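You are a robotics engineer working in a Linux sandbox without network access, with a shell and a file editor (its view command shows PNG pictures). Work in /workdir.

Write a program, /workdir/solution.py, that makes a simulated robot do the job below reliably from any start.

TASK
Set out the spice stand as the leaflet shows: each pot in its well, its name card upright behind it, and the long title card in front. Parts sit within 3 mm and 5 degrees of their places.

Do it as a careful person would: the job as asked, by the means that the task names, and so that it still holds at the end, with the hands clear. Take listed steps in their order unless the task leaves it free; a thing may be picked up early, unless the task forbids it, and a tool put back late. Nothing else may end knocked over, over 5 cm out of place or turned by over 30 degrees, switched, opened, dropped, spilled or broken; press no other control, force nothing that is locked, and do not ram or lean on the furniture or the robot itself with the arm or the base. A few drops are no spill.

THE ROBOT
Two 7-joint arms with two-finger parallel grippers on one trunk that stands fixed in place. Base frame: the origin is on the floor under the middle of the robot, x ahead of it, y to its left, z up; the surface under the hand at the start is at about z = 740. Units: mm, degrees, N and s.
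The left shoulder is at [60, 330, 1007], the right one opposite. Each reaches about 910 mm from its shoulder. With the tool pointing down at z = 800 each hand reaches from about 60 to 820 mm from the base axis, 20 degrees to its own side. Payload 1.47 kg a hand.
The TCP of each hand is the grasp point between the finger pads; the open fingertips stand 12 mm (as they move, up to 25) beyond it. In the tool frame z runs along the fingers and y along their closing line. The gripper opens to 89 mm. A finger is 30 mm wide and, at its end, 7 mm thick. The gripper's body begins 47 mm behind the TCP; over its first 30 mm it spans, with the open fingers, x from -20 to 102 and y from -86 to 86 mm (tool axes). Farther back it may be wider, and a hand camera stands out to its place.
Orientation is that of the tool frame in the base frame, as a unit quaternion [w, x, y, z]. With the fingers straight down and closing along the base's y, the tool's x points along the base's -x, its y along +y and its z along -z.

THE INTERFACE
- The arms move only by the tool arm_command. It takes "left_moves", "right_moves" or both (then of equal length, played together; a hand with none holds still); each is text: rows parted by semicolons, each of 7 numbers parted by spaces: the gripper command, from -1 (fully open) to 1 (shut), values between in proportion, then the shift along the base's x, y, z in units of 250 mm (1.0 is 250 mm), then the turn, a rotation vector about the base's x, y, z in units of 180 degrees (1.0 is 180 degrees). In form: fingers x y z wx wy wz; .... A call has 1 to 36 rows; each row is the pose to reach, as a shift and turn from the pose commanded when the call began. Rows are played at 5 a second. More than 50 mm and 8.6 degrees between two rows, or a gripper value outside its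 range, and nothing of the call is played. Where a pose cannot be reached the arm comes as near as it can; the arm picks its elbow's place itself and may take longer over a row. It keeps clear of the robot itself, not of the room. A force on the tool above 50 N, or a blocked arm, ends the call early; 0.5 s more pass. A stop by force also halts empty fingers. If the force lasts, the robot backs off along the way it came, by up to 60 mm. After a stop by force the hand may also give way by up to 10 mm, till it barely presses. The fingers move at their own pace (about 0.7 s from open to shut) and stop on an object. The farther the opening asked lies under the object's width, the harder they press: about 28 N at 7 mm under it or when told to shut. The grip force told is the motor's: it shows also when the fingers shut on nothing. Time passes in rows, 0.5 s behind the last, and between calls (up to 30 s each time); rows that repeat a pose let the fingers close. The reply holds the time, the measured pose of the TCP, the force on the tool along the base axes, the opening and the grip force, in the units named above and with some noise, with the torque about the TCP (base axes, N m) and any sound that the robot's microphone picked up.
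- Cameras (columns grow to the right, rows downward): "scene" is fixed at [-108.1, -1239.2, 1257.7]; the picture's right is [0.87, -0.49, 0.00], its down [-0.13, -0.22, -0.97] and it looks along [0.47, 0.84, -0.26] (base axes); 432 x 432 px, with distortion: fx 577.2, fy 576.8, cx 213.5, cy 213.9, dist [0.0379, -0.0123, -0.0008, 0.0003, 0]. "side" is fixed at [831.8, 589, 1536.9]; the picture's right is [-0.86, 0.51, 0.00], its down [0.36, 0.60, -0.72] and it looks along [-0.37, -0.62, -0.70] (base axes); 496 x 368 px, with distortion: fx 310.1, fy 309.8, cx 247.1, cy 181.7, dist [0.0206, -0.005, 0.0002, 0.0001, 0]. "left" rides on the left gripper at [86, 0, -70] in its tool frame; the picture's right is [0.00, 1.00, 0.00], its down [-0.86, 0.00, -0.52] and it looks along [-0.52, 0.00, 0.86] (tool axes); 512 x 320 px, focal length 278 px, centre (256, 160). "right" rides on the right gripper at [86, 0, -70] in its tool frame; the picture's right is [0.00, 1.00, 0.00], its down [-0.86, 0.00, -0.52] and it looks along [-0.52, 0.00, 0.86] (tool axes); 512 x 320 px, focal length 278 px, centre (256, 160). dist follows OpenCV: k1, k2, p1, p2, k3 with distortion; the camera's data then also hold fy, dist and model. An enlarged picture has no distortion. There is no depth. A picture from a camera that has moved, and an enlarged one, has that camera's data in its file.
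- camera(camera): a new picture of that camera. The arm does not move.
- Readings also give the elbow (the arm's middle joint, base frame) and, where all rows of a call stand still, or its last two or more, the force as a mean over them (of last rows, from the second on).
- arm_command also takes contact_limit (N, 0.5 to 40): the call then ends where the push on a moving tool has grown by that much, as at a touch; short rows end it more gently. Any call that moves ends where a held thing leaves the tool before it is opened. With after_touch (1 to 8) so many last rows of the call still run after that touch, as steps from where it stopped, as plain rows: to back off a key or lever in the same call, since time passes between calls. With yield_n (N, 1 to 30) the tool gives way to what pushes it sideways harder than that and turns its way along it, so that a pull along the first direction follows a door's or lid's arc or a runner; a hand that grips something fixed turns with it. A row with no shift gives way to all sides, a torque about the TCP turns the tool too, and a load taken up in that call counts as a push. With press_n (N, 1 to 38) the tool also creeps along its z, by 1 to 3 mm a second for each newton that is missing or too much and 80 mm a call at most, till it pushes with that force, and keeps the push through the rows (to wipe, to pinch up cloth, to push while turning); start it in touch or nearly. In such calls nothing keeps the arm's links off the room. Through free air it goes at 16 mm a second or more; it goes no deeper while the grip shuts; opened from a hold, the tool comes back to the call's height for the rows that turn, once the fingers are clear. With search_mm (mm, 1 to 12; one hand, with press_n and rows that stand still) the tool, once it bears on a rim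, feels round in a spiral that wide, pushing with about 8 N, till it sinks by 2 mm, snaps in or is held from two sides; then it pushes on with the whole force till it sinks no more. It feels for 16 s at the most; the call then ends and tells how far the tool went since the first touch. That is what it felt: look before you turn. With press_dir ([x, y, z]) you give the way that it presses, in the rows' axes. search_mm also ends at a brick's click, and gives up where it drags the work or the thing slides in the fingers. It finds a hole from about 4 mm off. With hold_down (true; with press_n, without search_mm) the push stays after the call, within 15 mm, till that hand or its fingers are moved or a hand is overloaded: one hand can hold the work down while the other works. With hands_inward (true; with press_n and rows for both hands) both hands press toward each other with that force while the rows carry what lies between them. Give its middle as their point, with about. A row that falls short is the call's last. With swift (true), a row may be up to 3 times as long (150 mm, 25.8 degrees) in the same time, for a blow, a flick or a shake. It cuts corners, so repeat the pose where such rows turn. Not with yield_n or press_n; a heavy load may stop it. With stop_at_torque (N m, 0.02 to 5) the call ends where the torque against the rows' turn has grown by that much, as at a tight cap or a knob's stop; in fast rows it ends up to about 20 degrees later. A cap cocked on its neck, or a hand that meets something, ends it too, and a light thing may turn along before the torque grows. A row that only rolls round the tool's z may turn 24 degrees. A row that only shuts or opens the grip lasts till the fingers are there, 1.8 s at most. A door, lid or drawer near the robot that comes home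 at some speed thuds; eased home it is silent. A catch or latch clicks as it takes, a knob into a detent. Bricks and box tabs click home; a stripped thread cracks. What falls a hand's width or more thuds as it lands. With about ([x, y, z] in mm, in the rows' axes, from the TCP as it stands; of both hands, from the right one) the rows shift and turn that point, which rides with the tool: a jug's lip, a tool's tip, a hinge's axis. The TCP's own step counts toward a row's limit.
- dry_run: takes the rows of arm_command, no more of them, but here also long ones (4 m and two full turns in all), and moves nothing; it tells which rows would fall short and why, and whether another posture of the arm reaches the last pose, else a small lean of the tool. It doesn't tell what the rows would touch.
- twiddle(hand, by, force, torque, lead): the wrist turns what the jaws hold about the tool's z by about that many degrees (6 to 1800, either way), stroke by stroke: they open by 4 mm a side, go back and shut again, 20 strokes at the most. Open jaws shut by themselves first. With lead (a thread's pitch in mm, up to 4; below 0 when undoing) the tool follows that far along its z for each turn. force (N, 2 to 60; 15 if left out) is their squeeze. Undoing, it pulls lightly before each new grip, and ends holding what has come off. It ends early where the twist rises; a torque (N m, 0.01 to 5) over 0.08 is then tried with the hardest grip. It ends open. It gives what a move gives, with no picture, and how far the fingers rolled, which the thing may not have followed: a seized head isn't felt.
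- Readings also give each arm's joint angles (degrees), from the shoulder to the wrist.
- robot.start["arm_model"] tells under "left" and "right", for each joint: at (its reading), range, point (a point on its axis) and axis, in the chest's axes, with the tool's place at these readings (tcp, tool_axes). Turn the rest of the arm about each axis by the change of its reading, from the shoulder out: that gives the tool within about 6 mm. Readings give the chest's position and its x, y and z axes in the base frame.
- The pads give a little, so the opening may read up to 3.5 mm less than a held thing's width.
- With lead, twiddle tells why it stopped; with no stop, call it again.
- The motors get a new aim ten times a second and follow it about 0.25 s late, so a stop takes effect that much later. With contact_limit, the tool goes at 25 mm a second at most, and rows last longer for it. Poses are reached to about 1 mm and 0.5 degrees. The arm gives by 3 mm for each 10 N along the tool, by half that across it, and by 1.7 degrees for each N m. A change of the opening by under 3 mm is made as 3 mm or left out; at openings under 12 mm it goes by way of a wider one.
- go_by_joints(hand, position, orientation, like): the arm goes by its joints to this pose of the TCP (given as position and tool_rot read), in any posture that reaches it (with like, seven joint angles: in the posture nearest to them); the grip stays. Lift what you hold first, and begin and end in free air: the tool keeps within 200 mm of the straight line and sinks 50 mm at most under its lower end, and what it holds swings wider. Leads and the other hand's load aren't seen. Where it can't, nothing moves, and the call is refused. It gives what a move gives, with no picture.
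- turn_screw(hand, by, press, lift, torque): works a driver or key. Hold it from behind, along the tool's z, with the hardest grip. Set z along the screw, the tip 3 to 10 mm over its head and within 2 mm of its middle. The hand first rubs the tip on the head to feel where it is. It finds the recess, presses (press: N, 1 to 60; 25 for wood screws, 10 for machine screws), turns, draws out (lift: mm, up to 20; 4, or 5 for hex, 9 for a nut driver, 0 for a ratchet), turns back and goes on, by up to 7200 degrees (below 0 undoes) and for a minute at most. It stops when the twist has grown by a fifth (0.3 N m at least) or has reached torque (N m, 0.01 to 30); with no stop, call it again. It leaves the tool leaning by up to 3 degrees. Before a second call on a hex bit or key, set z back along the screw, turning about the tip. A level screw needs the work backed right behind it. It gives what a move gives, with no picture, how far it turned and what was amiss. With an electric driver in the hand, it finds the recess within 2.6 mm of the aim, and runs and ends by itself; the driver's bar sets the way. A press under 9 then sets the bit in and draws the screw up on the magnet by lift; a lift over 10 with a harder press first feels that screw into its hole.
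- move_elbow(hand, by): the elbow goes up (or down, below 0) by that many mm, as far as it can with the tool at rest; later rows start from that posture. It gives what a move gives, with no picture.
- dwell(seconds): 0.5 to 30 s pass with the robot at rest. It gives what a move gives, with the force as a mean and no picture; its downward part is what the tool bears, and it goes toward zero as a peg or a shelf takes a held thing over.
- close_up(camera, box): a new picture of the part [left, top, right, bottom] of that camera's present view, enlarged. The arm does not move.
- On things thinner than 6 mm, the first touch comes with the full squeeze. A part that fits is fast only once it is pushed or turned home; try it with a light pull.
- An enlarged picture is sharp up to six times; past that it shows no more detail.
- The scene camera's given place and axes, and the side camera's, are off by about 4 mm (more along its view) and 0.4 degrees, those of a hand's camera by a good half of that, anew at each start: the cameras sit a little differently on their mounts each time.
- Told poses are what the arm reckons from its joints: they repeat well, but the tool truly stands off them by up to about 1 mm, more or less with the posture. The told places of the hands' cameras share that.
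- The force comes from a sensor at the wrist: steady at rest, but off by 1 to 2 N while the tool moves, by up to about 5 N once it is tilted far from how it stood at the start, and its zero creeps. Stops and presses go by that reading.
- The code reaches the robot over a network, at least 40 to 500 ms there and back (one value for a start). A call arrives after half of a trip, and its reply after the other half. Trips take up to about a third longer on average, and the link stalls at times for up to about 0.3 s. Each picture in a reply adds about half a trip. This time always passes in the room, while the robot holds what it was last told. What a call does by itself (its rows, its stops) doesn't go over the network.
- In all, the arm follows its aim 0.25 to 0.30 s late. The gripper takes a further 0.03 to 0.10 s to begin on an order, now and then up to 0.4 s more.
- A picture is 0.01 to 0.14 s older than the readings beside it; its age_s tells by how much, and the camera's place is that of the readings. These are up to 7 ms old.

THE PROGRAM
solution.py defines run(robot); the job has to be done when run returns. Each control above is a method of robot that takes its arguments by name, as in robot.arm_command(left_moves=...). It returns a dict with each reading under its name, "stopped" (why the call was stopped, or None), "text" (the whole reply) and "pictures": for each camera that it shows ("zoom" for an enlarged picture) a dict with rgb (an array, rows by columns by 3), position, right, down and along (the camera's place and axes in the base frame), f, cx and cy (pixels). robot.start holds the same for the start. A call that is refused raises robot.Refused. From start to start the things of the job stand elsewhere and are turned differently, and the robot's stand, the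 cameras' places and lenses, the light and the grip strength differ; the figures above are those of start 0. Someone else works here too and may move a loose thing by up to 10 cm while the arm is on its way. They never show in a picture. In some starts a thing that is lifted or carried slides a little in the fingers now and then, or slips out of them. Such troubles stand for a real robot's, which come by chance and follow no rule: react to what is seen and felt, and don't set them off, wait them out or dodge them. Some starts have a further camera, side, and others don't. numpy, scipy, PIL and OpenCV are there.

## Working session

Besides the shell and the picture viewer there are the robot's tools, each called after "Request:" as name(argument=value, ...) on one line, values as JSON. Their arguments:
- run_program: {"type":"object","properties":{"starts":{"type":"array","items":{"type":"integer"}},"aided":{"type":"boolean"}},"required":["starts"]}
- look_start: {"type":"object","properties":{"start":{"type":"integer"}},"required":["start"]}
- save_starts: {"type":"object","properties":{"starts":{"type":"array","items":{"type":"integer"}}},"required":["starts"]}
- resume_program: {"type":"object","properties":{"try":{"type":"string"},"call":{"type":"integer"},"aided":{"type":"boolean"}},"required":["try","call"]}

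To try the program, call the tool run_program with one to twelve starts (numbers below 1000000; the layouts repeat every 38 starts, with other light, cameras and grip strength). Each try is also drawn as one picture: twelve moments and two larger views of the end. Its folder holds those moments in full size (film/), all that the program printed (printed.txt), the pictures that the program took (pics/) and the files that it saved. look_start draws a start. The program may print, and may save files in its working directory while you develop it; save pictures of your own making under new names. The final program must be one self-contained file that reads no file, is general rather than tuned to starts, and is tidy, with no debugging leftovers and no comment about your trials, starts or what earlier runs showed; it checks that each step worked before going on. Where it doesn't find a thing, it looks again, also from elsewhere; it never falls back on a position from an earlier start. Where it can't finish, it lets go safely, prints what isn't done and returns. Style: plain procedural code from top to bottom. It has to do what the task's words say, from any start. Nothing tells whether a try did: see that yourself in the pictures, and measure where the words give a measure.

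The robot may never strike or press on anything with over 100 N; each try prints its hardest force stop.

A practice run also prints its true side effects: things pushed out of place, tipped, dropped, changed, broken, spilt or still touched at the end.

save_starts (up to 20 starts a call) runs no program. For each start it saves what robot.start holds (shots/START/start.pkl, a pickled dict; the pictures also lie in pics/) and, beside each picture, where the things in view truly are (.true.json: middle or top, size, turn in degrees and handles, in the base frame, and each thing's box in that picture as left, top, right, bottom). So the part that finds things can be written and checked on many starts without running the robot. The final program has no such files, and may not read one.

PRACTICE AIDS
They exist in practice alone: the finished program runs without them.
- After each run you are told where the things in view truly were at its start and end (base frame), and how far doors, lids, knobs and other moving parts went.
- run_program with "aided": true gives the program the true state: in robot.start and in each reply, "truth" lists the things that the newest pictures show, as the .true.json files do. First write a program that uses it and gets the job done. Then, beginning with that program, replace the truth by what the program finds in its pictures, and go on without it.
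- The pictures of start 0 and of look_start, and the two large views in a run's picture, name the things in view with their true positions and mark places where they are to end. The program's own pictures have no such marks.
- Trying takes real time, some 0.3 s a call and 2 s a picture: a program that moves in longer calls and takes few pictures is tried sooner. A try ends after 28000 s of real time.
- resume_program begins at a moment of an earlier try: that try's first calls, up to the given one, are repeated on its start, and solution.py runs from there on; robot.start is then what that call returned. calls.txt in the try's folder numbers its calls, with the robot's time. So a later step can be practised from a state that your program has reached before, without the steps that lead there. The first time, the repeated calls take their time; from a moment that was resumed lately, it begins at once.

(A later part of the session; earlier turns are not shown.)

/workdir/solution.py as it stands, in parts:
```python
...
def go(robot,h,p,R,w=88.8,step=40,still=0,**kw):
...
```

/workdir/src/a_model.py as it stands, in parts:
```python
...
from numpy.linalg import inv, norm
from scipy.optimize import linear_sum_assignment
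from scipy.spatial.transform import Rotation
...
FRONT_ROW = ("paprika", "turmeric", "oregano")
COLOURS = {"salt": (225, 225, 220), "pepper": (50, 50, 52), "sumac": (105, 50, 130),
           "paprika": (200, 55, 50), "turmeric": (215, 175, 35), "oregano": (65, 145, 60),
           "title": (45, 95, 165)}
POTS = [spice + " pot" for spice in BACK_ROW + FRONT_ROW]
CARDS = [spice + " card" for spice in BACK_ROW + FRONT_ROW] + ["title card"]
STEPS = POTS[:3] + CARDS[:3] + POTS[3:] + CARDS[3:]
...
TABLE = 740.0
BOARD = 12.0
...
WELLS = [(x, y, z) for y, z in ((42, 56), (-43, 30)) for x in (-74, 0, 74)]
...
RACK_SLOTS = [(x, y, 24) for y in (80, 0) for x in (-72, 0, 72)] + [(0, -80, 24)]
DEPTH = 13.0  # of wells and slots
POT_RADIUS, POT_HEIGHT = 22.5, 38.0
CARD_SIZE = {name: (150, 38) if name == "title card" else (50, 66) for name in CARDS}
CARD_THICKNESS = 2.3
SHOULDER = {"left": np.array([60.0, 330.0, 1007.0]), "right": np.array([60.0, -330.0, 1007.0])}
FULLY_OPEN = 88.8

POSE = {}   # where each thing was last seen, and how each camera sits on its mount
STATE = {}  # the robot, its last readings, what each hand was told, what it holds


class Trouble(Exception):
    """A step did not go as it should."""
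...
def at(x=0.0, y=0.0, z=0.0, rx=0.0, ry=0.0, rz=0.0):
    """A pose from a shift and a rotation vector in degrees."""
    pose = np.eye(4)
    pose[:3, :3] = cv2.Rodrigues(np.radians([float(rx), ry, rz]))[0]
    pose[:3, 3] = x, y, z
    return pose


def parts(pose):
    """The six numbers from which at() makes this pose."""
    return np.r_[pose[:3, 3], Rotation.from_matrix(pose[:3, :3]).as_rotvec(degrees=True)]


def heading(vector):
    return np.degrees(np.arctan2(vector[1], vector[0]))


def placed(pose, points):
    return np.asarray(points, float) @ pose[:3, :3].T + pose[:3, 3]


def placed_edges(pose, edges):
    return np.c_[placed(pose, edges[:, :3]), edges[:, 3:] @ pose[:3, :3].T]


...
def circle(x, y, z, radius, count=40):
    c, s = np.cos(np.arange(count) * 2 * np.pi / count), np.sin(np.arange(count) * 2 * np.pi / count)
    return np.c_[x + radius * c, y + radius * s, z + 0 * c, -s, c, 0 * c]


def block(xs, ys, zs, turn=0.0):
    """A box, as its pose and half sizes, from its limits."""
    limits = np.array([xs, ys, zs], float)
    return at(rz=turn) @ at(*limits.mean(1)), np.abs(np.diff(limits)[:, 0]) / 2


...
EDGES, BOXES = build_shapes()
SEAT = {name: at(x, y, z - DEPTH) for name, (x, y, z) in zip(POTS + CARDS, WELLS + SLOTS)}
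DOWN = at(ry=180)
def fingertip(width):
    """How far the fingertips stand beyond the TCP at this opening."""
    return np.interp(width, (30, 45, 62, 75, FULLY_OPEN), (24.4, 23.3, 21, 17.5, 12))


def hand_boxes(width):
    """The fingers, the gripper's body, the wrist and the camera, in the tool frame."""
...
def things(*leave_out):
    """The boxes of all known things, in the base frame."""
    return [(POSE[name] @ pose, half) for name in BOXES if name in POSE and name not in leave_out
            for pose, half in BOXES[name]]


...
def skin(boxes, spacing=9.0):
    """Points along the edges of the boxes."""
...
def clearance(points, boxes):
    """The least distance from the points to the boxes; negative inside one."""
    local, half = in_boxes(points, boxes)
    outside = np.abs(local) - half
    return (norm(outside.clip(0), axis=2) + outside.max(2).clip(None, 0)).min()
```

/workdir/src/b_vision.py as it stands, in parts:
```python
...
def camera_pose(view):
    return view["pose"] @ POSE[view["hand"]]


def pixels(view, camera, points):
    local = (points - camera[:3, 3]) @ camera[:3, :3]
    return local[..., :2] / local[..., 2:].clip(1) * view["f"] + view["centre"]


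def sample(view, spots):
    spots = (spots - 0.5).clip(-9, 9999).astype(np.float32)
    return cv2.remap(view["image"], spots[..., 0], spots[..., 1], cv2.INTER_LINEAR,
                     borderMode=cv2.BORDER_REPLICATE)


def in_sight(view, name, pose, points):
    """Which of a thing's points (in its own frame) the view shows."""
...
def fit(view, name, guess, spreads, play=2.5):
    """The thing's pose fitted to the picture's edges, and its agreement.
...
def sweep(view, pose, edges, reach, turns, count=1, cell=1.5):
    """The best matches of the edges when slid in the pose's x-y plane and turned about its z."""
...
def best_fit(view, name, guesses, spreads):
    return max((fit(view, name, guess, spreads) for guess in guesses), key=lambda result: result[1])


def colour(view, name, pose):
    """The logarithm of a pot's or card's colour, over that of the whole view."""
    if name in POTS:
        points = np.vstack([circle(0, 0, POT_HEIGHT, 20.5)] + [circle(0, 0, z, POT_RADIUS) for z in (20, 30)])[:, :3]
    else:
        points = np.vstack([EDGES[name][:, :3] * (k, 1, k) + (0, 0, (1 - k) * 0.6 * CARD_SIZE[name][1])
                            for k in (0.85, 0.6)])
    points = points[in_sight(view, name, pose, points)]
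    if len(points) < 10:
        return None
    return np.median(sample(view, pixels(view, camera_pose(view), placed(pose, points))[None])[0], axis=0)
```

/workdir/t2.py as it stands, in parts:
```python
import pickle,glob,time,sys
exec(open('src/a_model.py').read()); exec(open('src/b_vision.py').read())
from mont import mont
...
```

View /workdir/v/a.png

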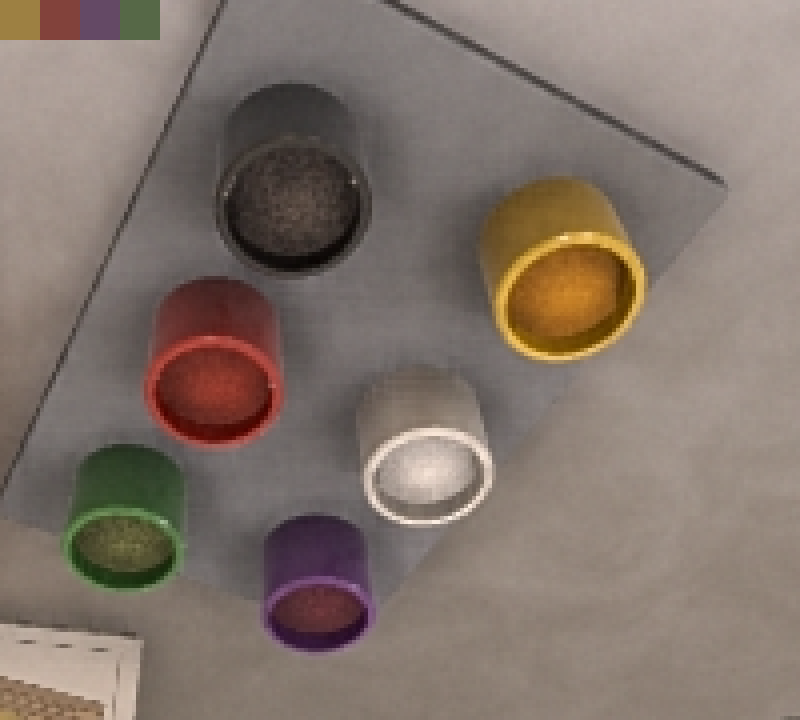

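```bash
cd /workdir && python3 - <<'E'
s=open('src/a_model.py').read()
s=s.replace("from scipy.optimize import linear_sum_assignment","from scipy.optimize import least_squares, linear_sum_assignment")
s=s.replace('''COLOURS = {"salt": (225, 225, 220), "pepper": (50, 50, 52), "sumac": (105, 50, 130),
           "paprika": (200, 55, 50), "turmeric": (215, 175, 35), "oregano": (65, 145, 60),
           "title": (45, 95, 165)}''','''COLOURS = {"salt": (180, 175, 170), "pepper": (62, 60, 58), "sumac": (105, 65, 115),
           "paprika": (155, 62, 55), "turmeric": (175, 142, 55), "oregano": (78, 118, 68),
           "title": (55, 90, 135)}''')
s=s.replace('''POSE = {}   # where each thing was last seen, and how each camera sits on its mount
STATE = {}  # the robot, its last readings, what each hand was told, what it holds
''','''ROBOT = {}    # the robot and its last readings
AIM = {}      # the pose that each hand was last sent to
OPENING = {}  # the opening that each hand was last asked for
MOUNT = {}    # how each hand's camera truly sits, from where it is said to
POSE = {}     # where each thing was last seen
CARRIER = {}  # what a thing rides on: the stand, the rack or a hand
''')
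open('src/a_model.py','w').write(s)
s=open('src/b_vision.py').read()
s=s.replace('POSE[view["hand"]]','MOUNT[view["hand"]]')
i=s.index('def colour(')
s=s[:i]+'''def colour_misfit(view, name, pose):
    """How far the colour of a pot or card at this pose is from each spice's; None if unseen."""
    if name in POTS:
        points = np.vstack([circle(0, 0, POT_HEIGHT, 20.5), circle(0, 0, 28, POT_RADIUS)])[:, :3]
    else:
        points = np.vstack([EDGES[name][:, :3] * (k, 1, k) + (0, 0, (1 - k) * 0.6 * CARD_SIZE[name][1])
                            for k in (0.88, 0.7)])
    points = points[in_sight(view, name, pose, points)]
    if len(points) < 10:
        return None
    seen = np.median(sample(view, pixels(view, camera_pose(view), placed(pose, points))[None])[0], axis=0)
    differences = {spice: seen - np.log(np.add(rgb, 25)) for spice, rgb in COLOURS.items()}
    return {spice: norm(d - 0.8 * d.mean()) for spice, d in differences.items()}


def has_colour(view, name, pose):
    misfit = colour_misfit(view, name, pose)
    return misfit is not None and misfit[name.split()[0]] < min(misfit.values()) + 0.05
'''
open('src/b_vision.py','w').write(s)
E
cat > src/c_motion.py <<'E'


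# ------------------------------------------------------------------- motion

def other(hand):
    return "left" if hand == "right" else "right"


def tool(hand):
    """The measured pose of a hand's TCP."""
    w, x, y, z = ROBOT["readings"][hand + "_tool_rot"]
    pose = at(*ROBOT["readings"][hand + "_position"])
    pose[:3, :3] = Rotation.from_quat([x, y, z, w]).as_matrix()
    return pose


def width(hand):
    return ROBOT["readings"][hand + "_width"]


def solid(hand):
    return [(tool(hand) @ pose, half) for pose, half in hand_boxes(width(hand))]


def load(hand):
    return [name for name, carrier in CARRIER.items() if carrier == hand]


def carry_along(carrier, old, new):
    for name in load(carrier):
        POSE[name] = new @ inv(old) @ POSE[name]


def from_shoulder(hand, pose):
    """From the shoulder to the wrist, in the base frame and in the tool's."""
    span = pose[:3, 3] - 247 * pose[:3, 2] - SHOULDER[hand]
    return span, span @ pose[:3, :3]


def slack(hand, pose):
    """How far the arm is from full stretch."""
    x, y, z = from_shoulder(hand, pose)[1]
    return 648.8 - np.hypot(z, np.hypot(x, y) - 76)


def roll(hand, pose):
    """The last joint's angle; it cannot pass 0 = 360, where the camera faces the shoulder."""
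    return heading(from_shoulder(hand, pose)[1] * (-1, -1, 1)) % 360


def strain(hand, pose):
    """A cost for poses near the end of the arm's reach or of its last joint's travel."""
    spare, turn = slack(hand, pose), 180 - abs(roll(hand, pose) - 180)
    return max(0, 32 - spare) ** 2 / 12 + 20 * max(0, 4 - spare) + max(0, 35 - turn) ** 2 / 10


def eased(hand, pose):
    """The pose, leaned outward as far as is needed to reach it with ease."""
    x, y, _ = pose[:3, 3] - SHOULDER[hand]
    for lean in range(30):
        leaned = at(*pose[:3, 3], *np.array([y, -x, 0]) * lean / np.hypot(x, y)) @ at(*-pose[:3, 3]) @ pose
        if slack(hand, leaned) >= 14:
            break
    return leaned


def path(hand, start, goal, step):
    """Poses along the straight way to the goal, turning the way that the last joint allows."""
    axis = np.cross(start[:3, 2], goal[:3, 2])
    swing = axis / (norm(axis) + 1e-12) * np.degrees(np.arctan2(norm(axis), start[:3, 2] @ goal[:3, 2]))
    twist = heading((inv(at(0, 0, 0, *swing) @ start) @ goal)[:, 0])
    first = roll(hand, start)
    measured = 180 + ROBOT["readings"][hand + "_joint angles"][6] * (1 if hand == "left" else -1)
    if abs(measured - first) > 330:
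        first += 360 * np.sign(measured - first)
    wanted = first - roll(hand, goal) + heading(from_shoulder(hand, start)[0]) - heading(from_shoulder(hand, goal)[0])
    twist += 360 * round((wanted - twist) / 360)
    shift = goal[:3, 3] - start[:3, 3]
    count = int(np.ceil(max(1, norm(shift) / step, (abs(twist) + norm(swing)) / min(8, step / 3))))
    return [at(*(start[:3, 3] + k * shift), *k * swing) @ at(*-start[:3, 3]) @ start @ at(rz=k * twist)
            for k in np.arange(1, count + 1) / count]


def move(hand, *goals, opening=None, step=35, still=1, limit=None):
    """Go straight from goal to goal. With a force limit, returns whether the hand touched."""
    OPENING[hand] = OPENING[hand] if opening is None else opening
    poses, fingers = [], np.clip(1 - 2 * OPENING[hand] / FULLY_OPEN, -1, 1)
    for start, goal in zip((AIM[hand],) + goals, goals):
        poses += poses[-1:] + path(hand, start, goal, step)
    poses += (poses[-1:] or [AIM[hand]]) * still
    while poses:
        now, poses, before = poses[:30], poses[30:], tool(hand)
        rows = [np.r_[fingers, (pose - AIM[hand])[:3, 3] / 250, parts(pose @ inv(AIM[hand]))[3:] / 180] for pose in now]
        arguments = {hand + "_moves": ";".join(" ".join("%.6f" % value for value in row) for row in rows)}
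        if limit:
            arguments["contact_limit"] = limit
        ROBOT["readings"] = ROBOT["robot"].arm_command(**arguments)
        carry_along(hand, before, tool(hand))
        stopped, miss = ROBOT["readings"]["stopped"], parts(inv(now[-1]) @ tool(hand))
        if not stopped and norm(miss[:3]) < 8 and norm(miss[3:]) < 4:
            AIM[hand] = now[-1]
            continue
        AIM[hand] = tool(hand)
        if stopped and limit:
            return True
        raise Trouble("the %s arm was stopped: %s" % (hand, stopped or "it fell short"))
    return False


def settle(hand, goal, step=12):
    """Go to the goal and take up what the arm leaves short of it."""
    for _ in range(3):
        move(hand, goal, step=step, still=3)
        AIM[hand] = tool(hand)
        miss = parts(inv(goal) @ AIM[hand])
        if norm(miss[:3]) < 0.35 and norm(miss[3:]) < 0.25:
            break


def set_fingers(hand, opening):
    move(hand, opening=opening, still=3)


def raised(pose, by):
    return at(z=by) @ pose


def travel(hand, goal, opening=None, still=3):
    """Go to the goal, over everything that stands between, and no higher than that."""
    start, widest = AIM[hand], max(width(hand), opening or 0)
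    points = skin(hand_boxes(widest) + [(inv(tool(hand)) @ POSE[name] @ pose, half)
                                        for name in load(hand) for pose, half in BOXES[name]])
    obstacles = things(*load(hand)) + [block((0, 1200), (-900, 900), (0, TABLE))]
    for height in np.arange(min(start[2, 3], goal[2, 3]), 1200, 8):
        first, last = (eased(hand, raised(pose, max(0, height - pose[2, 3]))) for pose in (start, goal))
        if all(clearance(placed(pose, points), obstacles) > 12 for pose in [first] + path(hand, first, last, 15)):
            break
    if first[2, 3] > start[2, 3] + 1:
        move(hand, first, step=20, still=0)
    move(hand, last, opening=opening, step=25 if load(hand) else 40, still=still if last[2, 3] < goal[2, 3] + 1 else 0)
    if not np.allclose(last, goal, atol=0.01):
        move(hand, goal, step=15, still=still)


def park(hand):
    side = 1 if hand == "left" else -1
    goal = at(400, 400 * side, 1020, rz=40 * side) @ DOWN
    if not np.allclose(AIM[hand], goal, atol=1):
        travel(hand, goal, still=1)


def viewpoint(hand, target, bearing, slant, distance):
    """A hand's pose, in easy reach, whose camera has the target in view above the fingertips."""
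    pose = at(*target, rz=bearing) @ at(ry=-slant) @ at(z=distance, ry=21) @ DOWN @ at(-86, 0, 70)
    inward = (SHOULDER[hand] - pose[:3, 3]) * (1, 1, 0)
    while slack(hand, pose) < 35 and pose[0, 3] > 250:
        pose = at(*5 * inward / norm(inward)) @ pose
    return pose


def take_view(hand, point=None, span=None):
    """A new picture of a hand's camera; with a point, enlarged to span mm around it."""
    blockers = solid("left") + solid("right")
    if point is None:
        return make_view(ROBOT["robot"].camera(camera=hand)["pictures"][hand], hand, blockers)
    local = placed(inv(tool(hand) @ at(86, 0, -70) @ at(ry=-31.2) @ at(rz=90)), point)
    size = np.array([8, 5]) * int(np.clip(span * 278 / local[2] / 8, 12, 64))
    corner = (local[:2] / local[2] * 278 + (256, 160) - size / 2).clip(0, (512, 320) - size).astype(int)
    reply = ROBOT["robot"].close_up(camera=hand, box=[*corner.tolist(), *(corner + size).tolist()])
    return make_view(reply["pictures"]["zoom"], hand, blockers)
E
cat > src/d_find.py <<'E'


# ----------------------------------------------------------- finding things

FLAT = (9, 9, 0, 0, 0, 5)  # spreads for a thing that stands on the table
UPRIGHT = (9, 9, 0, 0, 0, 0)  # the same for a round one
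SURE = 0.62  # the least agreement at which a thing counts as seen


def note(name, pose):
    """Record where a thing is, with all that rides on it."""
    carry_along(name, POSE.get(name, pose), pose)
    POSE[name] = pose


def overviews(hand, around):
    """Views of the table, first at a spot and then about it, each with the place that it shows."""
    for dx, dy in ((0, 0), (0, 130), (0, -130), (-130, 0), (60, 0)):
        spot = at(around[0] + dx, around[1] + dy, TABLE)
        bearings = np.arange(0, 70, 5) * (1 if hand == "left" else -1)
        poses = [viewpoint(hand, spot[:3, 3], bearing, 33, 400) for bearing in bearings]
        travel(hand, next((pose for pose in poses if strain(hand, pose) < 3), poses[-1]), FULLY_OPEN)
        yield take_view(hand), spot


def follow(view, name, reach=10):
    """Find the stand or the rack again near where it was; returns whether it is there."""
    guesses = [POSE[name]] + sweep(view, POSE[name], EDGES[name], reach, np.arange(-0.2, 0.21, 0.2) * reach)
    pose, quality = best_fit(view, name, guesses, FLAT)
    if quality > SURE:
        note(name, pose)
    return quality > SURE


def find_stand(hand, around):
    for view, spot in overviews(hand, around):
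        pose, quality = best_fit(view, "stand", sweep(view, spot, EDGES["stand"], 220, range(0, 360, 2), 3, 2), FLAT)
        if quality > 0.75 or (quality > SURE and load("stand")):
            note("stand", pose)
            return view
    raise Trouble("the stand was not found")


def calibrate(hand, around):
    """Find the stand, and from three sides of it how the hand's camera sits on its mount."""
    side = 1 if hand == "left" else -1
    for _ in range(3):
        views = [find_stand(hand, around)]
        stand = POSE["stand"]
        for bearing in (80 * side, -95 * side):
            travel(hand, viewpoint(hand, placed(stand, (0, 0, 35)), bearing, 21, 240))
            views.append(take_view(hand))
        seen = [best_fit(view, "stand", sweep(view, stand, EDGES["stand"], 16, (-1, 0, 1), 2), (9, 9, 5, 1, 1, 3))
                for view in views]

        def misfit(values):
            truly = inv(stand @ at(values[6], values[7], rz=values[8]))
            each = [parts(truly @ view["pose"] @ at(*values[:6]) @ inv(camera_pose(view)) @ pose)
                    for view, (pose, _) in zip(views, seen)]
            return np.r_[(each / np.repeat((0.4, 0.1), 3)).ravel(), values[:6] / np.repeat((2.5, 0.22), 3)]

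        result = least_squares(misfit, np.zeros(9))
        if min(quality for _, quality in seen) > SURE and np.abs(result.fun).max() < 6:
            MOUNT[hand] = at(*result.x[:6])
            note("stand", stand @ at(result.x[6], result.x[7], rz=result.x[8]))
            return
    raise Trouble("the views of the stand do not agree")


def spot_pots(view, spot, names, reach):
    """Look for these pots standing on their board or on the table; returns the poses found."""
    rim, found = EDGES[POTS[0]][EDGES[POTS[0]][:, 2] > 0], []
    known = {name: POSE.pop(name) for name in names if name in POSE}
    for height in (BOARD, 0):
        for guess in sweep(view, at(spot[0, 3], spot[1, 3], TABLE + height), rim, reach, [0], 14):
            if clearance(placed(guess, (0, 0, 15)), things("pot board")) > 15:
                found.append(fit(view, names[0], guess, UPRIGHT))
    POSE.update(known)
    poses = []
    for pose, quality in sorted(found, key=lambda result: -result[1]):
        if quality > SURE and all(norm(pose[:2, 3] - kept[:2, 3]) > 40 for kept in poses):
            poses.append(pose)
    for name in known:
        del POSE[name]
    misfits = [colour_misfit(view, names[0], pose) for pose in poses]
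    POSE.update(known)
    costs = np.array([[misfit[name.split()[0]] - min(misfit.values()) if misfit else 1 for misfit in misfits]
                      for name in names])
    return {names[i]: poses[j] for i, j in zip(*linear_sum_assignment(costs)) if costs[i, j] < 0.12}


def find_pots(around):
    """Find all pots that are not yet in the stand."""
    missing = [name for name in POTS if name not in CARRIER]
    for view, spot in overviews("left", around):
        found = spot_pots(view, spot, missing, 260)
        POSE.update(found)
        missing = [name for name in missing if name not in found]
        if "pot board" not in POSE and len(found) == len(POTS):
            middle = at(*np.mean([pose[:2, 3] for pose in found.values()], axis=0), TABLE)
            guesses = sweep(view, middle, EDGES["pot board"], 60, np.arange(0, 180, 1.5), 3, 2)
            pose, quality = best_fit(view, "pot board", guesses, FLAT)
            if quality > 0.4:
                POSE["pot board"] = pose
        if not missing:
            break
    return missing


def find_cards(around):
    """Find the rack, and which card stands in which of its slots."""
    for view, spot in overviews("right", around):
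        waiting = [name for name in CARDS if CARRIER.get(name, "rack") == "rack"]
        slots = [at(x, y, BOARD) for x, y, _ in RACK_SLOTS]
        tops = [placed_edges(slot, EDGES[name][EDGES[name][:, 2] > CARD_SIZE[name][1] - 0.1])
                for slot, name in zip(slots, CARDS)]
        guess, = sweep(view, spot, np.vstack([EDGES["rack"]] + tops), 220, range(0, 360, 2), 1, 2)
        note("rack", guess)
        for name in waiting:
            if name not in POSE:
                POSE[name], CARRIER[name] = guess @ slots[CARDS.index(name)], "rack"
        if not follow(view, "rack"):
            continue
        for name in waiting:
            del POSE[name]
        costs = np.ones((len(waiting), len(slots)))
        for j, (slot, shape) in enumerate(zip(slots, CARDS)):
            misfit = colour_misfit(view, shape, POSE["rack"] @ slot)
            for i, name in enumerate(waiting):
                if misfit and CARD_SIZE[name] == CARD_SIZE[shape]:
                    costs[i, j] = misfit[name.split()[0]] - min(misfit.values())
        pairs = list(zip(*linear_sum_assignment(costs)))
        POSE.update({waiting[i]: POSE["rack"] @ slots[j] for i, j in pairs})
        if all(costs[pair] < 0.12 for pair in pairs):
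            return
    raise Trouble("the cards were not all found in their rack")
E
cat > src/e_work.py <<'E'


# ----------------------------------------------------------------- planning

HOVER = DEPTH + 30  # how far above its seat a part is measured


def hand_for(name):
    return "left" if name in POTS else "right"


def approach_opening(name):
    return 60 if name in POTS else 14


def grips(name):
    """The hand's possible poses in a part's frame, each with a cost."""
    if name in POTS:
        return [(at(z=POT_HEIGHT - 8, ry=-tilt) @ DOWN @ at(z=-12), abs(tilt - 5) / 4) for tilt in (0, 5, 10, 15)]
    length, height = CARD_SIZE[name]
    choices = []
    for x, flip, tilt in itertools.product((0, -37, 37) if length > 100 else (0,), (0, 180), range(-40, 41, 5)):
        overlap = 0.5 - 15 * np.sin(np.radians(abs(tilt))) if length > 100 else 13
        grip = at(x, 0, height - overlap, rz=flip) @ at(ry=tilt) @ DOWN @ at(z=-12)
        choices.append((grip, (tilt / 12) ** 2 * (5 if length > 100 else 1) + abs(x) / 10))
    return choices


def plan(name, stand, check_room=True):
    """The cheapest way to take a part and seat it.

    Returns the cost, the hand's pose for taking it, the part's pose as it is then
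    held, and its seat in the stand's frame.
    """
    hand, points, obstacles = hand_for(name), skin(hand_boxes(approach_opening(name))), things(name)

    def cost(pose, lift):
        total = strain(hand, pose) + strain(hand, raised(pose, lift))
        total += 30 * max(0, pose[0, 0] - 0.3)  # the camera keeps away from what stands behind
        total += abs(roll(hand, pose) - (70 if hand == "left" else 270)) / 40
        if check_room and total < 300:
            gap = clearance(placed(pose, points), obstacles)
            total += max(0, 6 - gap) ** 2 / 2 + 30 * max(0, 0.5 - gap)
        return total

    if name in POTS:
        takes = seats = [(at(rz=turn), 0) for turn in range(0, 360, 10)]
    else:
        takes, seats = [(at(rx=lean), 6 * lean ** 2) for lean in (0, -1, 1, -2, 2)], [(at(), 0)]
    options = []
    for grip, price in grips(name):
        take_costs = [cost(POSE[name] @ turn @ grip, DEPTH) + extra for turn, extra in takes]
        seat_costs = [cost(stand @ SEAT[name] @ turn @ grip, HOVER) for turn, _ in seats]
        held, seat = POSE[name] @ takes[np.argmin(take_costs)][0], SEAT[name] @ seats[np.argmin(seat_costs)][0]
        options.append((price + min(take_costs) + min(seat_costs), held @ grip, held, seat))
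    return min(options, key=lambda option: option[0])


def near_face():
    """The stand's side that faces the robot: a pose on the table with x pointing into it."""
    faces = [POSE["stand"] @ at(rz=turn) @ at(x=-half) for turn, half in ((0, 111), (90, 96), (180, 111), (270, 96))]
    return max(faces, key=lambda face: face[0, 0])


def plan_pull():
    """How far to draw the stand toward the robot so that all its places are in easy reach."""
    stand, inward = POSE["stand"], -near_face()[:3, 0]
    outline, obstacles = placed(stand, skin(BOXES["stand"])), things("stand")
    options = []
    for distance in range(0, 121, 15):
        shifts = [distance * at(rz=turn)[:3, :3] @ inward for turn in (0, -6, 6, -12, 12)]
        gaps = [min(clearance(outline + k * shift, obstacles) for k in (0.25, 0.5, 0.75, 1)) for shift in shifts]
        shift, gap = max(zip(shifts, gaps), key=lambda option: min(option[1], 6))
        cost = sum(plan(name, at(*shift) @ stand, False)[0] for name in STEPS)
        options.append((cost + (distance > 0) * (15 + distance / 3 + 10 * max(0, 3 - gap)), shift))
    return min(options, key=lambda option: option[0])[1]


def watch_pose(name):
    """Where the left hand sees a card's slot nearly face on, clear of the right arm."""
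    seat = POSE["stand"] @ SEAT[name]
    target = placed(seat, (0, 0, HOVER))
    arm = np.linspace(SHOULDER["right"][:2], target[:2], 30)
    options = []
    for side, turn in itertools.product((90, -90), range(-45, 46, 5)):
        pose = viewpoint("left", target, heading(seat[:, 0]) + side + turn, 55, 270)
        room = min(norm(arm - point[:2], axis=1).min() for point in placed(pose, [(0, 0, 12), (86, 0, -70), (0, 0, -247)]))
        beyond = max(0, pose[0, 3] - target[0]) + (1000 if pose[1, 3] < np.interp(pose[0, 3], *arm.T) else 0)
        options.append((strain("left", pose) + abs(turn) / 2 + max(0, 150 - room) + beyond, pose))
    return min(options, key=lambda option: option[0])[1]


# ----------------------------------------------------------------- the work

def lower(hand, goal, step=3, limit=4):
    """Go down by feel; returns how far above the goal the hand came to rest."""
    move(hand, goal, step=step, still=2, limit=limit)
    return tool(hand)[2, 3] - goal[2, 3]


def rise(hand, by):
    move(hand, eased(hand, raised(AIM[hand], by)), step=15, still=3)


def draw_stand_near():
    """Take the stand by the wall between two wells and draw it within easy reach."""
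    for _ in range(3):
        shift = plan_pull()
        if not shift.any():
            return
        options = []
        for hand, (_, y, z), x, flip, tilt in itertools.product(SHOULDER, WELLS[::3], (-37, 37), (90, 270), (0, 6, 12)):
            grip = at(x, y, z - 9 + tilt / 4, rz=flip) @ at(ry=-tilt) @ DOWN @ at(z=-fingertip(42))
            pose = POSE["stand"] @ grip
            gap = clearance(placed(pose, skin(hand_boxes(42)[-3:])), things())
            cost = strain(hand, pose) + strain(hand, at(*shift) @ pose) + 30 * max(0, pose[0, 0] - 0.3)
            options.append((cost + tilt / 2 + z / 5 + max(0, 10 - gap) ** 2, hand, grip))
        _, hand, grip = min(options, key=lambda option: option[0])
        park(other(hand))
        travel(hand, eased(hand, raised(POSE["stand"] @ grip, 60)), 44)
        if not follow(take_view(hand), "stand"):
            find_stand(hand, POSE["stand"][:2, 3])
            continue
        settle(hand, raised(POSE["stand"] @ grip, 20))
        goal = at(*shift) @ POSE["stand"]
        if lower(hand, POSE["stand"] @ grip) < 3:
            set_fingers(hand, 20)
            if width(hand) > 24:
                before = tool(hand)
                move(hand, goal @ grip, step=5, still=3, limit=25)
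                note("stand", at(*(tool(hand) - before)[:2, 3]) @ POSE["stand"])
            set_fingers(hand, 44)
        rise(hand, 60)
        if not follow(take_view(hand), "stand"):
            find_stand(hand, POSE["stand"][:2, 3])
        if norm((POSE["stand"] - goal)[:2, 3]) < 10:
            return


def push_stand_back(home):
    """Push the stand back to where it stood, with two fingertips on its near face."""
    for _ in range(3):
        shift, face = (home - POSE["stand"])[:3, 3], near_face()
        if shift @ face[:3, 0] < 2.5:
            return
        face = face @ at(y=(inv(face) @ placed(POSE["stand"], (0, 15, 0)).tolist().__add__([1]))[1])
        poses = [face @ at(z=12, ry=-tilt) @ DOWN @ at(15, 0, -fingertip(75)) for tilt in (16,)]
        options = [(strain(hand, pose) + strain(hand, at(*shift) @ pose), hand, pose) for hand in SHOULDER for pose in poses]
        _, hand, pose = min(options, key=lambda option: option[0])
        grip, away = inv(POSE["stand"]) @ pose, at(*-18 * face[:3, 0])
        park(other(hand))
        travel(hand, raised(away @ pose, 110), 75)
        if not follow(take_view(hand), "stand"):
            find_stand(hand, POSE["stand"][:2, 3])
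            continue
        move(hand, raised(away @ POSE["stand"] @ grip, 25), step=20)
        if lower(hand, away @ POSE["stand"] @ grip, 4) < 3:
            settle(hand, at(*-5 * face[:3, 0]) @ POSE["stand"] @ grip)
            move(hand, home @ grip, step=4, still=3, limit=25)
            note("stand", at(*(tool(hand) - POSE["stand"] @ grip)[:2, 3]) @ POSE["stand"])
        move(hand, away @ AIM[hand], raised(away @ AIM[hand], 110), step=15, still=3)
        if not follow(take_view(hand), "stand"):
            find_stand(hand, POSE["stand"][:2, 3])


def still_there(view, name):
    """Look at a part from above before taking it; returns whether it is where it was."""
    before = POSE[name]
    if CARRIER.get(name) in ("rack", "stand"):
        if not follow(view, CARRIER[name]):
            (find_cards if CARRIER[name] == "rack" else lambda around: find_stand(view["hand"], around))(before[:2, 3])
            return False
    else:
        pose, quality = fit(view, name, before, UPRIGHT, 4)
        if quality < SURE or not has_colour(view, name, pose):
            if name in find_pots(before[:2, 3]):
                raise Trouble("the %s was not found" % name)
            return False
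        POSE[name] = pose
    return norm((POSE[name] - before)[:3, 3]) < 6


def take(name):
    """Pick a part up; returns its seat in the stand's frame, turned as it is to be set."""
    hand = hand_for(name)
    for _ in range(5):
        _, grip, held, seat = plan(name, POSE["stand"])
        grip, held = inv(POSE[name]) @ grip, inv(POSE[name]) @ held
        travel(hand, eased(hand, raised(POSE[name] @ grip, 70)), approach_opening(name))
        if not still_there(take_view(hand), name):
            continue
        settle(hand, eased(hand, raised(POSE[name] @ grip, 36)))
        if lower(hand, POSE[name] @ grip, 5, 6) < 3:
            set_fingers(hand, 30 if name in POTS else 0)
            if abs(width(hand) - (44.5 if name in POTS else CARD_THICKNESS)) < (3.5 if name in POTS else 1.3):
                POSE[name], CARRIER[name] = POSE[name] @ held, hand
                move(hand, raised(AIM[hand], DEPTH + 2), step=6)
                return seat
            set_fingers(hand, approach_opening(name))
        rise(hand, 70)
    raise Trouble("the %s could not be taken" % name)


def watch(name):
    """A close view of a card and the stand, from the left hand, tied to the stand's known pose."""
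    view = take_view("left", placed(POSE["stand"] @ SEAT[name], (0, 0, HOVER)), 250)
    guesses = [POSE["stand"]] + sweep(view, POSE["stand"], EDGES["stand"], 8, [0])
    pose, quality = best_fit(view, "stand", guesses, (3, 3, 1.5, 0.15, 0.15, 0.4))
    if quality < SURE:
        raise Trouble("the stand is not where it was")
    view["pose"] = POSE["stand"] @ inv(pose) @ view["pose"]
    return view


def measure_held(name):
    """Measure the stand, and how the part lies in the fingers."""
    hand = hand_for(name)
    view = take_view(hand)
    if not follow(view, "stand") and not follow(view, "stand", 110):
        raise Trouble("the stand is not where it was")
    if name in POTS:
        turn = inv(POSE[name]) @ tool(hand)
        guess = POSE[name] @ at(rz=heading(turn[:, 1]) - 90)
        pose, quality = fit(view, name, guess, (5, 0.7, 5, 0.5, 6, 0), 4)
        pose = pose @ inv(guess) @ POSE[name]
    else:
        view = watch(name)
        face = POSE[name] @ at(z=CARD_SIZE[name][1] / 2, rx=90)
        edges = placed_edges(inv(face) @ POSE[name], EDGES[name])
        slid = sweep(view, face, edges, 25, np.arange(-30, 31, 1.5), 2, 1)
        pose, quality = best_fit(view, name, [POSE[name]] + [pose @ inv(face) @ POSE[name] for pose in slid],
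                                 (5, 0.05, 5, 0.02, 5, 0.02))
    if quality < 0.5:
        raise Trouble("the %s is not seen in the fingers" % name)
    POSE[name] = pose


def seating(name, seat, lift):
    """The hand's pose that brings the part it holds this far above its seat."""
    return raised(POSE["stand"] @ seat, lift) @ inv(POSE[name]) @ tool(hand_for(name))


def seat_part(name, seat):
    """Bring the held part over its place, set it in and let go."""
    hand = hand_for(name)
    travel(hand, eased(hand, seating(name, seat, HOVER)))
    for attempt in range(6):
        expected = seating(name, seat, 0)
        measure_held(name)
        change = parts(inv(expected) @ seating(name, seat, 0))
        if norm(change[:3]) > 6 or norm(change[3:]) > 4:
            travel(hand, eased(hand, seating(name, seat, HOVER)))
            continue
        settle(hand, seating(name, seat, DEPTH + 4))
        goal = seating(name, seat, 0.3)
        short = lower(hand, goal, 2.5)
        if 1.5 < short < DEPTH - 4:
            short = lower(hand, goal, 1.5, 7)
        if short < 1.5:
            set_fingers(hand, approach_opening(name) - 1)
            POSE[name], CARRIER[name] = POSE["stand"] @ seat, "stand"
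            move(hand, raised(AIM[hand], 28), step=10, still=0)
            rise(hand, 40)
            return
        move(hand, eased(hand, raised(AIM[hand], HOVER - short)), step=8, still=3)
    raise Trouble("the %s does not go into its place" % name)


def sits_right(name):
    """Look whether a part sits in its place."""
    if name in POTS:
        view = take_view("left")
        follow(view, "stand")
        pose, quality = fit(view, name, POSE[name], (2, 2, 3, 3, 3, 0), 4)
    else:
        view = watch(name)
        pose, quality = fit(view, name, POSE[name], (1.5, 0.3, 3, 2, 3, 0.3), 4)
    off = inv(POSE["stand"] @ SEAT[name]) @ pose
    lean = np.degrees(np.arccos(min(1, off[2, 2])))
    if quality > 0.5:
        POSE[name] = pose
    return quality > 0.5 and norm(off[:3, 3]) < 2.5 and lean < 4.5 and has_colour(view, name, pose)


def set_part(name):
    if name in POTS:
        park("right")
    else:
        travel("left", watch_pose(name), FULLY_OPEN)
    for _ in range(3):
        seat_part(name, take(name))
        if sits_right(name):
            return
    raise Trouble("the %s does not sit right" % name)


def run(robot):
    ROBOT.update(robot=robot, readings=robot.start)
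    for hand in SHOULDER:
        AIM[hand], OPENING[hand], MOUNT[hand] = tool(hand), FULLY_OPEN, at()
    for hand in SHOULDER:
        park(hand)
    calibrate("left", (650, 20))
    x, y = POSE["stand"][:2, 3]
    if find_pots((x, y + 245)):
        raise Trouble("the pots were not all found")
    park("left")
    calibrate("right", (x, y))
    find_cards((x, y - 270))
    home = POSE["stand"]
    draw_stand_near()
    for name in STEPS:
        set_part(name)
    push_stand_back(home)
    for hand in ("right", "left"):
        park(hand)
E
cat > src/z_dev.py <<'E'


# ======== development only
import pickle as _pk, time as _tm, traceback as _tb
np.set_printoptions(precision=2, suppress=True, linewidth=200)
_D = {"n": 0, "truth": {}}
def _wrap(fname, after=None, before=None):
    f = globals()[fname]
    def g(*a, **k):
        if before: before(*a, **k)
        r = f(*a, **k)
        if after: after(r, *a, **k)
        return r
    globals()[fname] = g
def _clock(): return "%6.1f" % ROBOT["readings"].get("clock", 0)
def _mv(r, hand, *goals, **k):
    R = ROBOT["readings"]; e = parts(inv(goals[-1]) @ tool(hand)) if goals else np.zeros(6)
    print(_clock(), "  mv", hand[0], tool(hand)[:3, 3].round(), "e", e[:3].round(1), round(norm(e[3:]), 1), "sl %d roll %d w %.1f" % (slack(hand, tool(hand)), roll(hand, tool(hand)), width(hand)),
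          "F", np.round(R[hand + "_wrist_force"], 0), "elb", int(R[hand + "_elbow"][2]), R["stopped"] or "", "SOUND " + R["text"][-200:] if "thud" in R["text"] or "click" in R["text"] else "")
_wrap("move", _mv)
_make = make_view
def make_view(picture, hand, hands):
    v = _make(picture, hand, hands); _D["n"] += 1; v["n"] = _D["n"]
    d = {k: picture[k] for k in ("position", "right", "down", "along", "f", "cx", "cy")}
    d["png"] = cv2.imencode(".png", np.array(picture["rgb"])[:, :, ::-1])[1]
    _pk.dump(dict(picture=d, hand=hand, hands=hands, POSE=dict(POSE), MOUNT=dict(MOUNT), CARRIER=dict(CARRIER), tools={h: tool(h) for h in SHOULDER}), open("v%03d.pkl" % v["n"], "wb"))
    return v
def _bf(r, view, name, *a, **k): print(_clock(), "  fit v%d" % view["n"], name, parts(r[0]).round(1), "q %.2f" % r[1])
_wrap("best_fit", _bf)
def _f(r, view, name, guess, *a, **k):
    import sys
    if sys._getframe(2).f_code.co_name in ("still_there", "measure_held", "sits_right", "take"):
        print(_clock(), "  fit v%d" % view["n"], name, "d", parts(inv(guess) @ r[0]).round(1), "q %.2f" % r[1])
_wrap("fit", _f)
_wrap("calibrate", lambda r, h, *a: print(_clock(), "MOUNT", h, parts(MOUNT[h])))
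_wrap("plan_pull", lambda r: print(_clock(), "PULL", r))
_wrap("find_pots", lambda r, *a: print(_clock(), "POTS missing", r, {n[:4]: POSE[n][:3, 3].round().tolist() for n in POTS if n in POSE}, "pot board" in POSE))
_wrap("set_part", None, lambda n, *a: print(_clock(), "PART", n))
_wrap("sits_right", lambda r, n, *a: print(_clock(), "SITS", n, r, parts(inv(POSE["stand"] @ SEAT[n]) @ POSE[n]).round(1)))
_mh = measure_held
def measure_held(name, *a):
    b = POSE[name]; r = _mh(name, *a); print(_clock(), "HELD", name, parts(inv(b) @ POSE[name])); return r
_wrap("lower", lambda r, *a, **k: print(_clock(), "  lower short %.1f" % r))
_run = run
def run(robot):
    import sys, io
    out = sys.stdout; log = open("log.txt", "w"); sys.stdout = log; t = _tm.time()
    try:
        _run(robot)
    except Exception:
        _tb.print_exc(file=log)
    finally:
        sys.stdout = out; log.close()
    L = open("log.txt").read().splitlines()
    print("real %.0f s;" % (_tm.time() - t), "clock", _clock(), "views", _D["n"], "sits", sum("SITS" in l and "True" in l for l in L), "/", sum("SITS" in l for l in L), "|", L[-1][:150])
E
cat > build.sh <<'E'
#!/bin/bash
cd /workdir; cat src/[a-e]_*.py > core.py
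if [ "$1" = final ]; then cp core.py solution.py; else cat core.py src/z_dev.py > solution.py; fi
python3 -m py_compile solution.py && wc -l solution.py
E
chmod +x build.sh; ./build.sh
```

```text
1025 solution.py
```

Request:
run_program(starts=[0])

```text
start 0: the program ran to its end; ended at 203 s after 101 calls; force stops 0; side effects: mp card salt is still touched; picture: runs/011_start0/film.png
truly, at the start (base frame, mm): spice stand middle [627.0, 5.0, 768.0], turned -86.0 degrees; paprika pot middle [646.0, 225.0, 771.0], turned -83.0 degrees; paprika name card middle [704.0, -343.0, 785.0], turned -94.0 degrees; turmeric pot middle [556.0, 296.0, 771.0], turned -83.0 degrees; turmeric name card middle [713.0, -199.0, 785.0], turned -94.0 degrees; oregano pot middle [725.0, 235.0, 771.0], turned -83.0 degrees; oregano name card middle [633.0, -194.0, 785.0], turned -94.0 degrees; salt pot middle [619.0, 306.0, 771.0], turned -83.0 degrees; salt name card middle [624.0, -338.0, 785.0], turned -94.0 degrees; pepper pot middle [566.0, 215.0, 771.0], turned -83.0 degrees; pepper name card middle [708.0, -271.0, 785.0], turned -94.0 degrees; sumac pot middle [715.0, 316.0, 771.0], turned -83.0 degrees; sumac name card middle [629.0, -266.0, 785.0], turned -94.0 degrees; long title card middle [549.0, -261.0, 771.0], turned -94.0 degrees; grey pot board middle [641.0, 265.0, 746.0], turned -83.0 degrees; blue lead middle [556.0, -660.0, 743.0]
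truly, at the end (base frame, mm): spice stand middle [532.0, 22.0, 768.0], turned -90.0 degrees; paprika pot middle [646.0, 225.0, 771.0], turned -83.0 degrees; paprika name card middle [704.0, -343.0, 785.0], turned -94.0 degrees; turmeric pot middle [556.0, 296.0, 771.0], turned -83.0 degrees; turmeric name card middle [713.0, -199.0, 785.0], turned -94.0 degrees; oregano pot middle [725.0, 235.0, 771.0], turned -83.0 degrees; oregano name card middle [633.0, -194.0, 785.0], turned -94.0 degrees; salt pot middle [574.0, 95.0, 802.0], turned -94.0 degrees; salt name card middle [621.0, 79.0, 860.0], turned -91.0 degrees; pepper pot middle [573.0, 21.0, 802.0], turned -93.0 degrees; pepper name card middle [708.0, -271.0, 785.0], turned -94.0 degrees; sumac pot middle [573.0, -52.0, 802.0], turned -123.0 degrees; sumac name card middle [628.0, -266.0, 785.0], turned -94.0 degrees; long title card middle [549.0, -261.0, 771.0], turned -94.0 degrees; grey pot board middle [641.0, 265.0, 746.0], turned -83.0 degrees; spice stand leaflet middle [881.0, -84.0, 873.0], turned -90.0 degrees
real 99 s; clock  203.4 views 22 sits 3 / 3 | <run_path>.Trouble: the right arm was stopped: it fell short
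```

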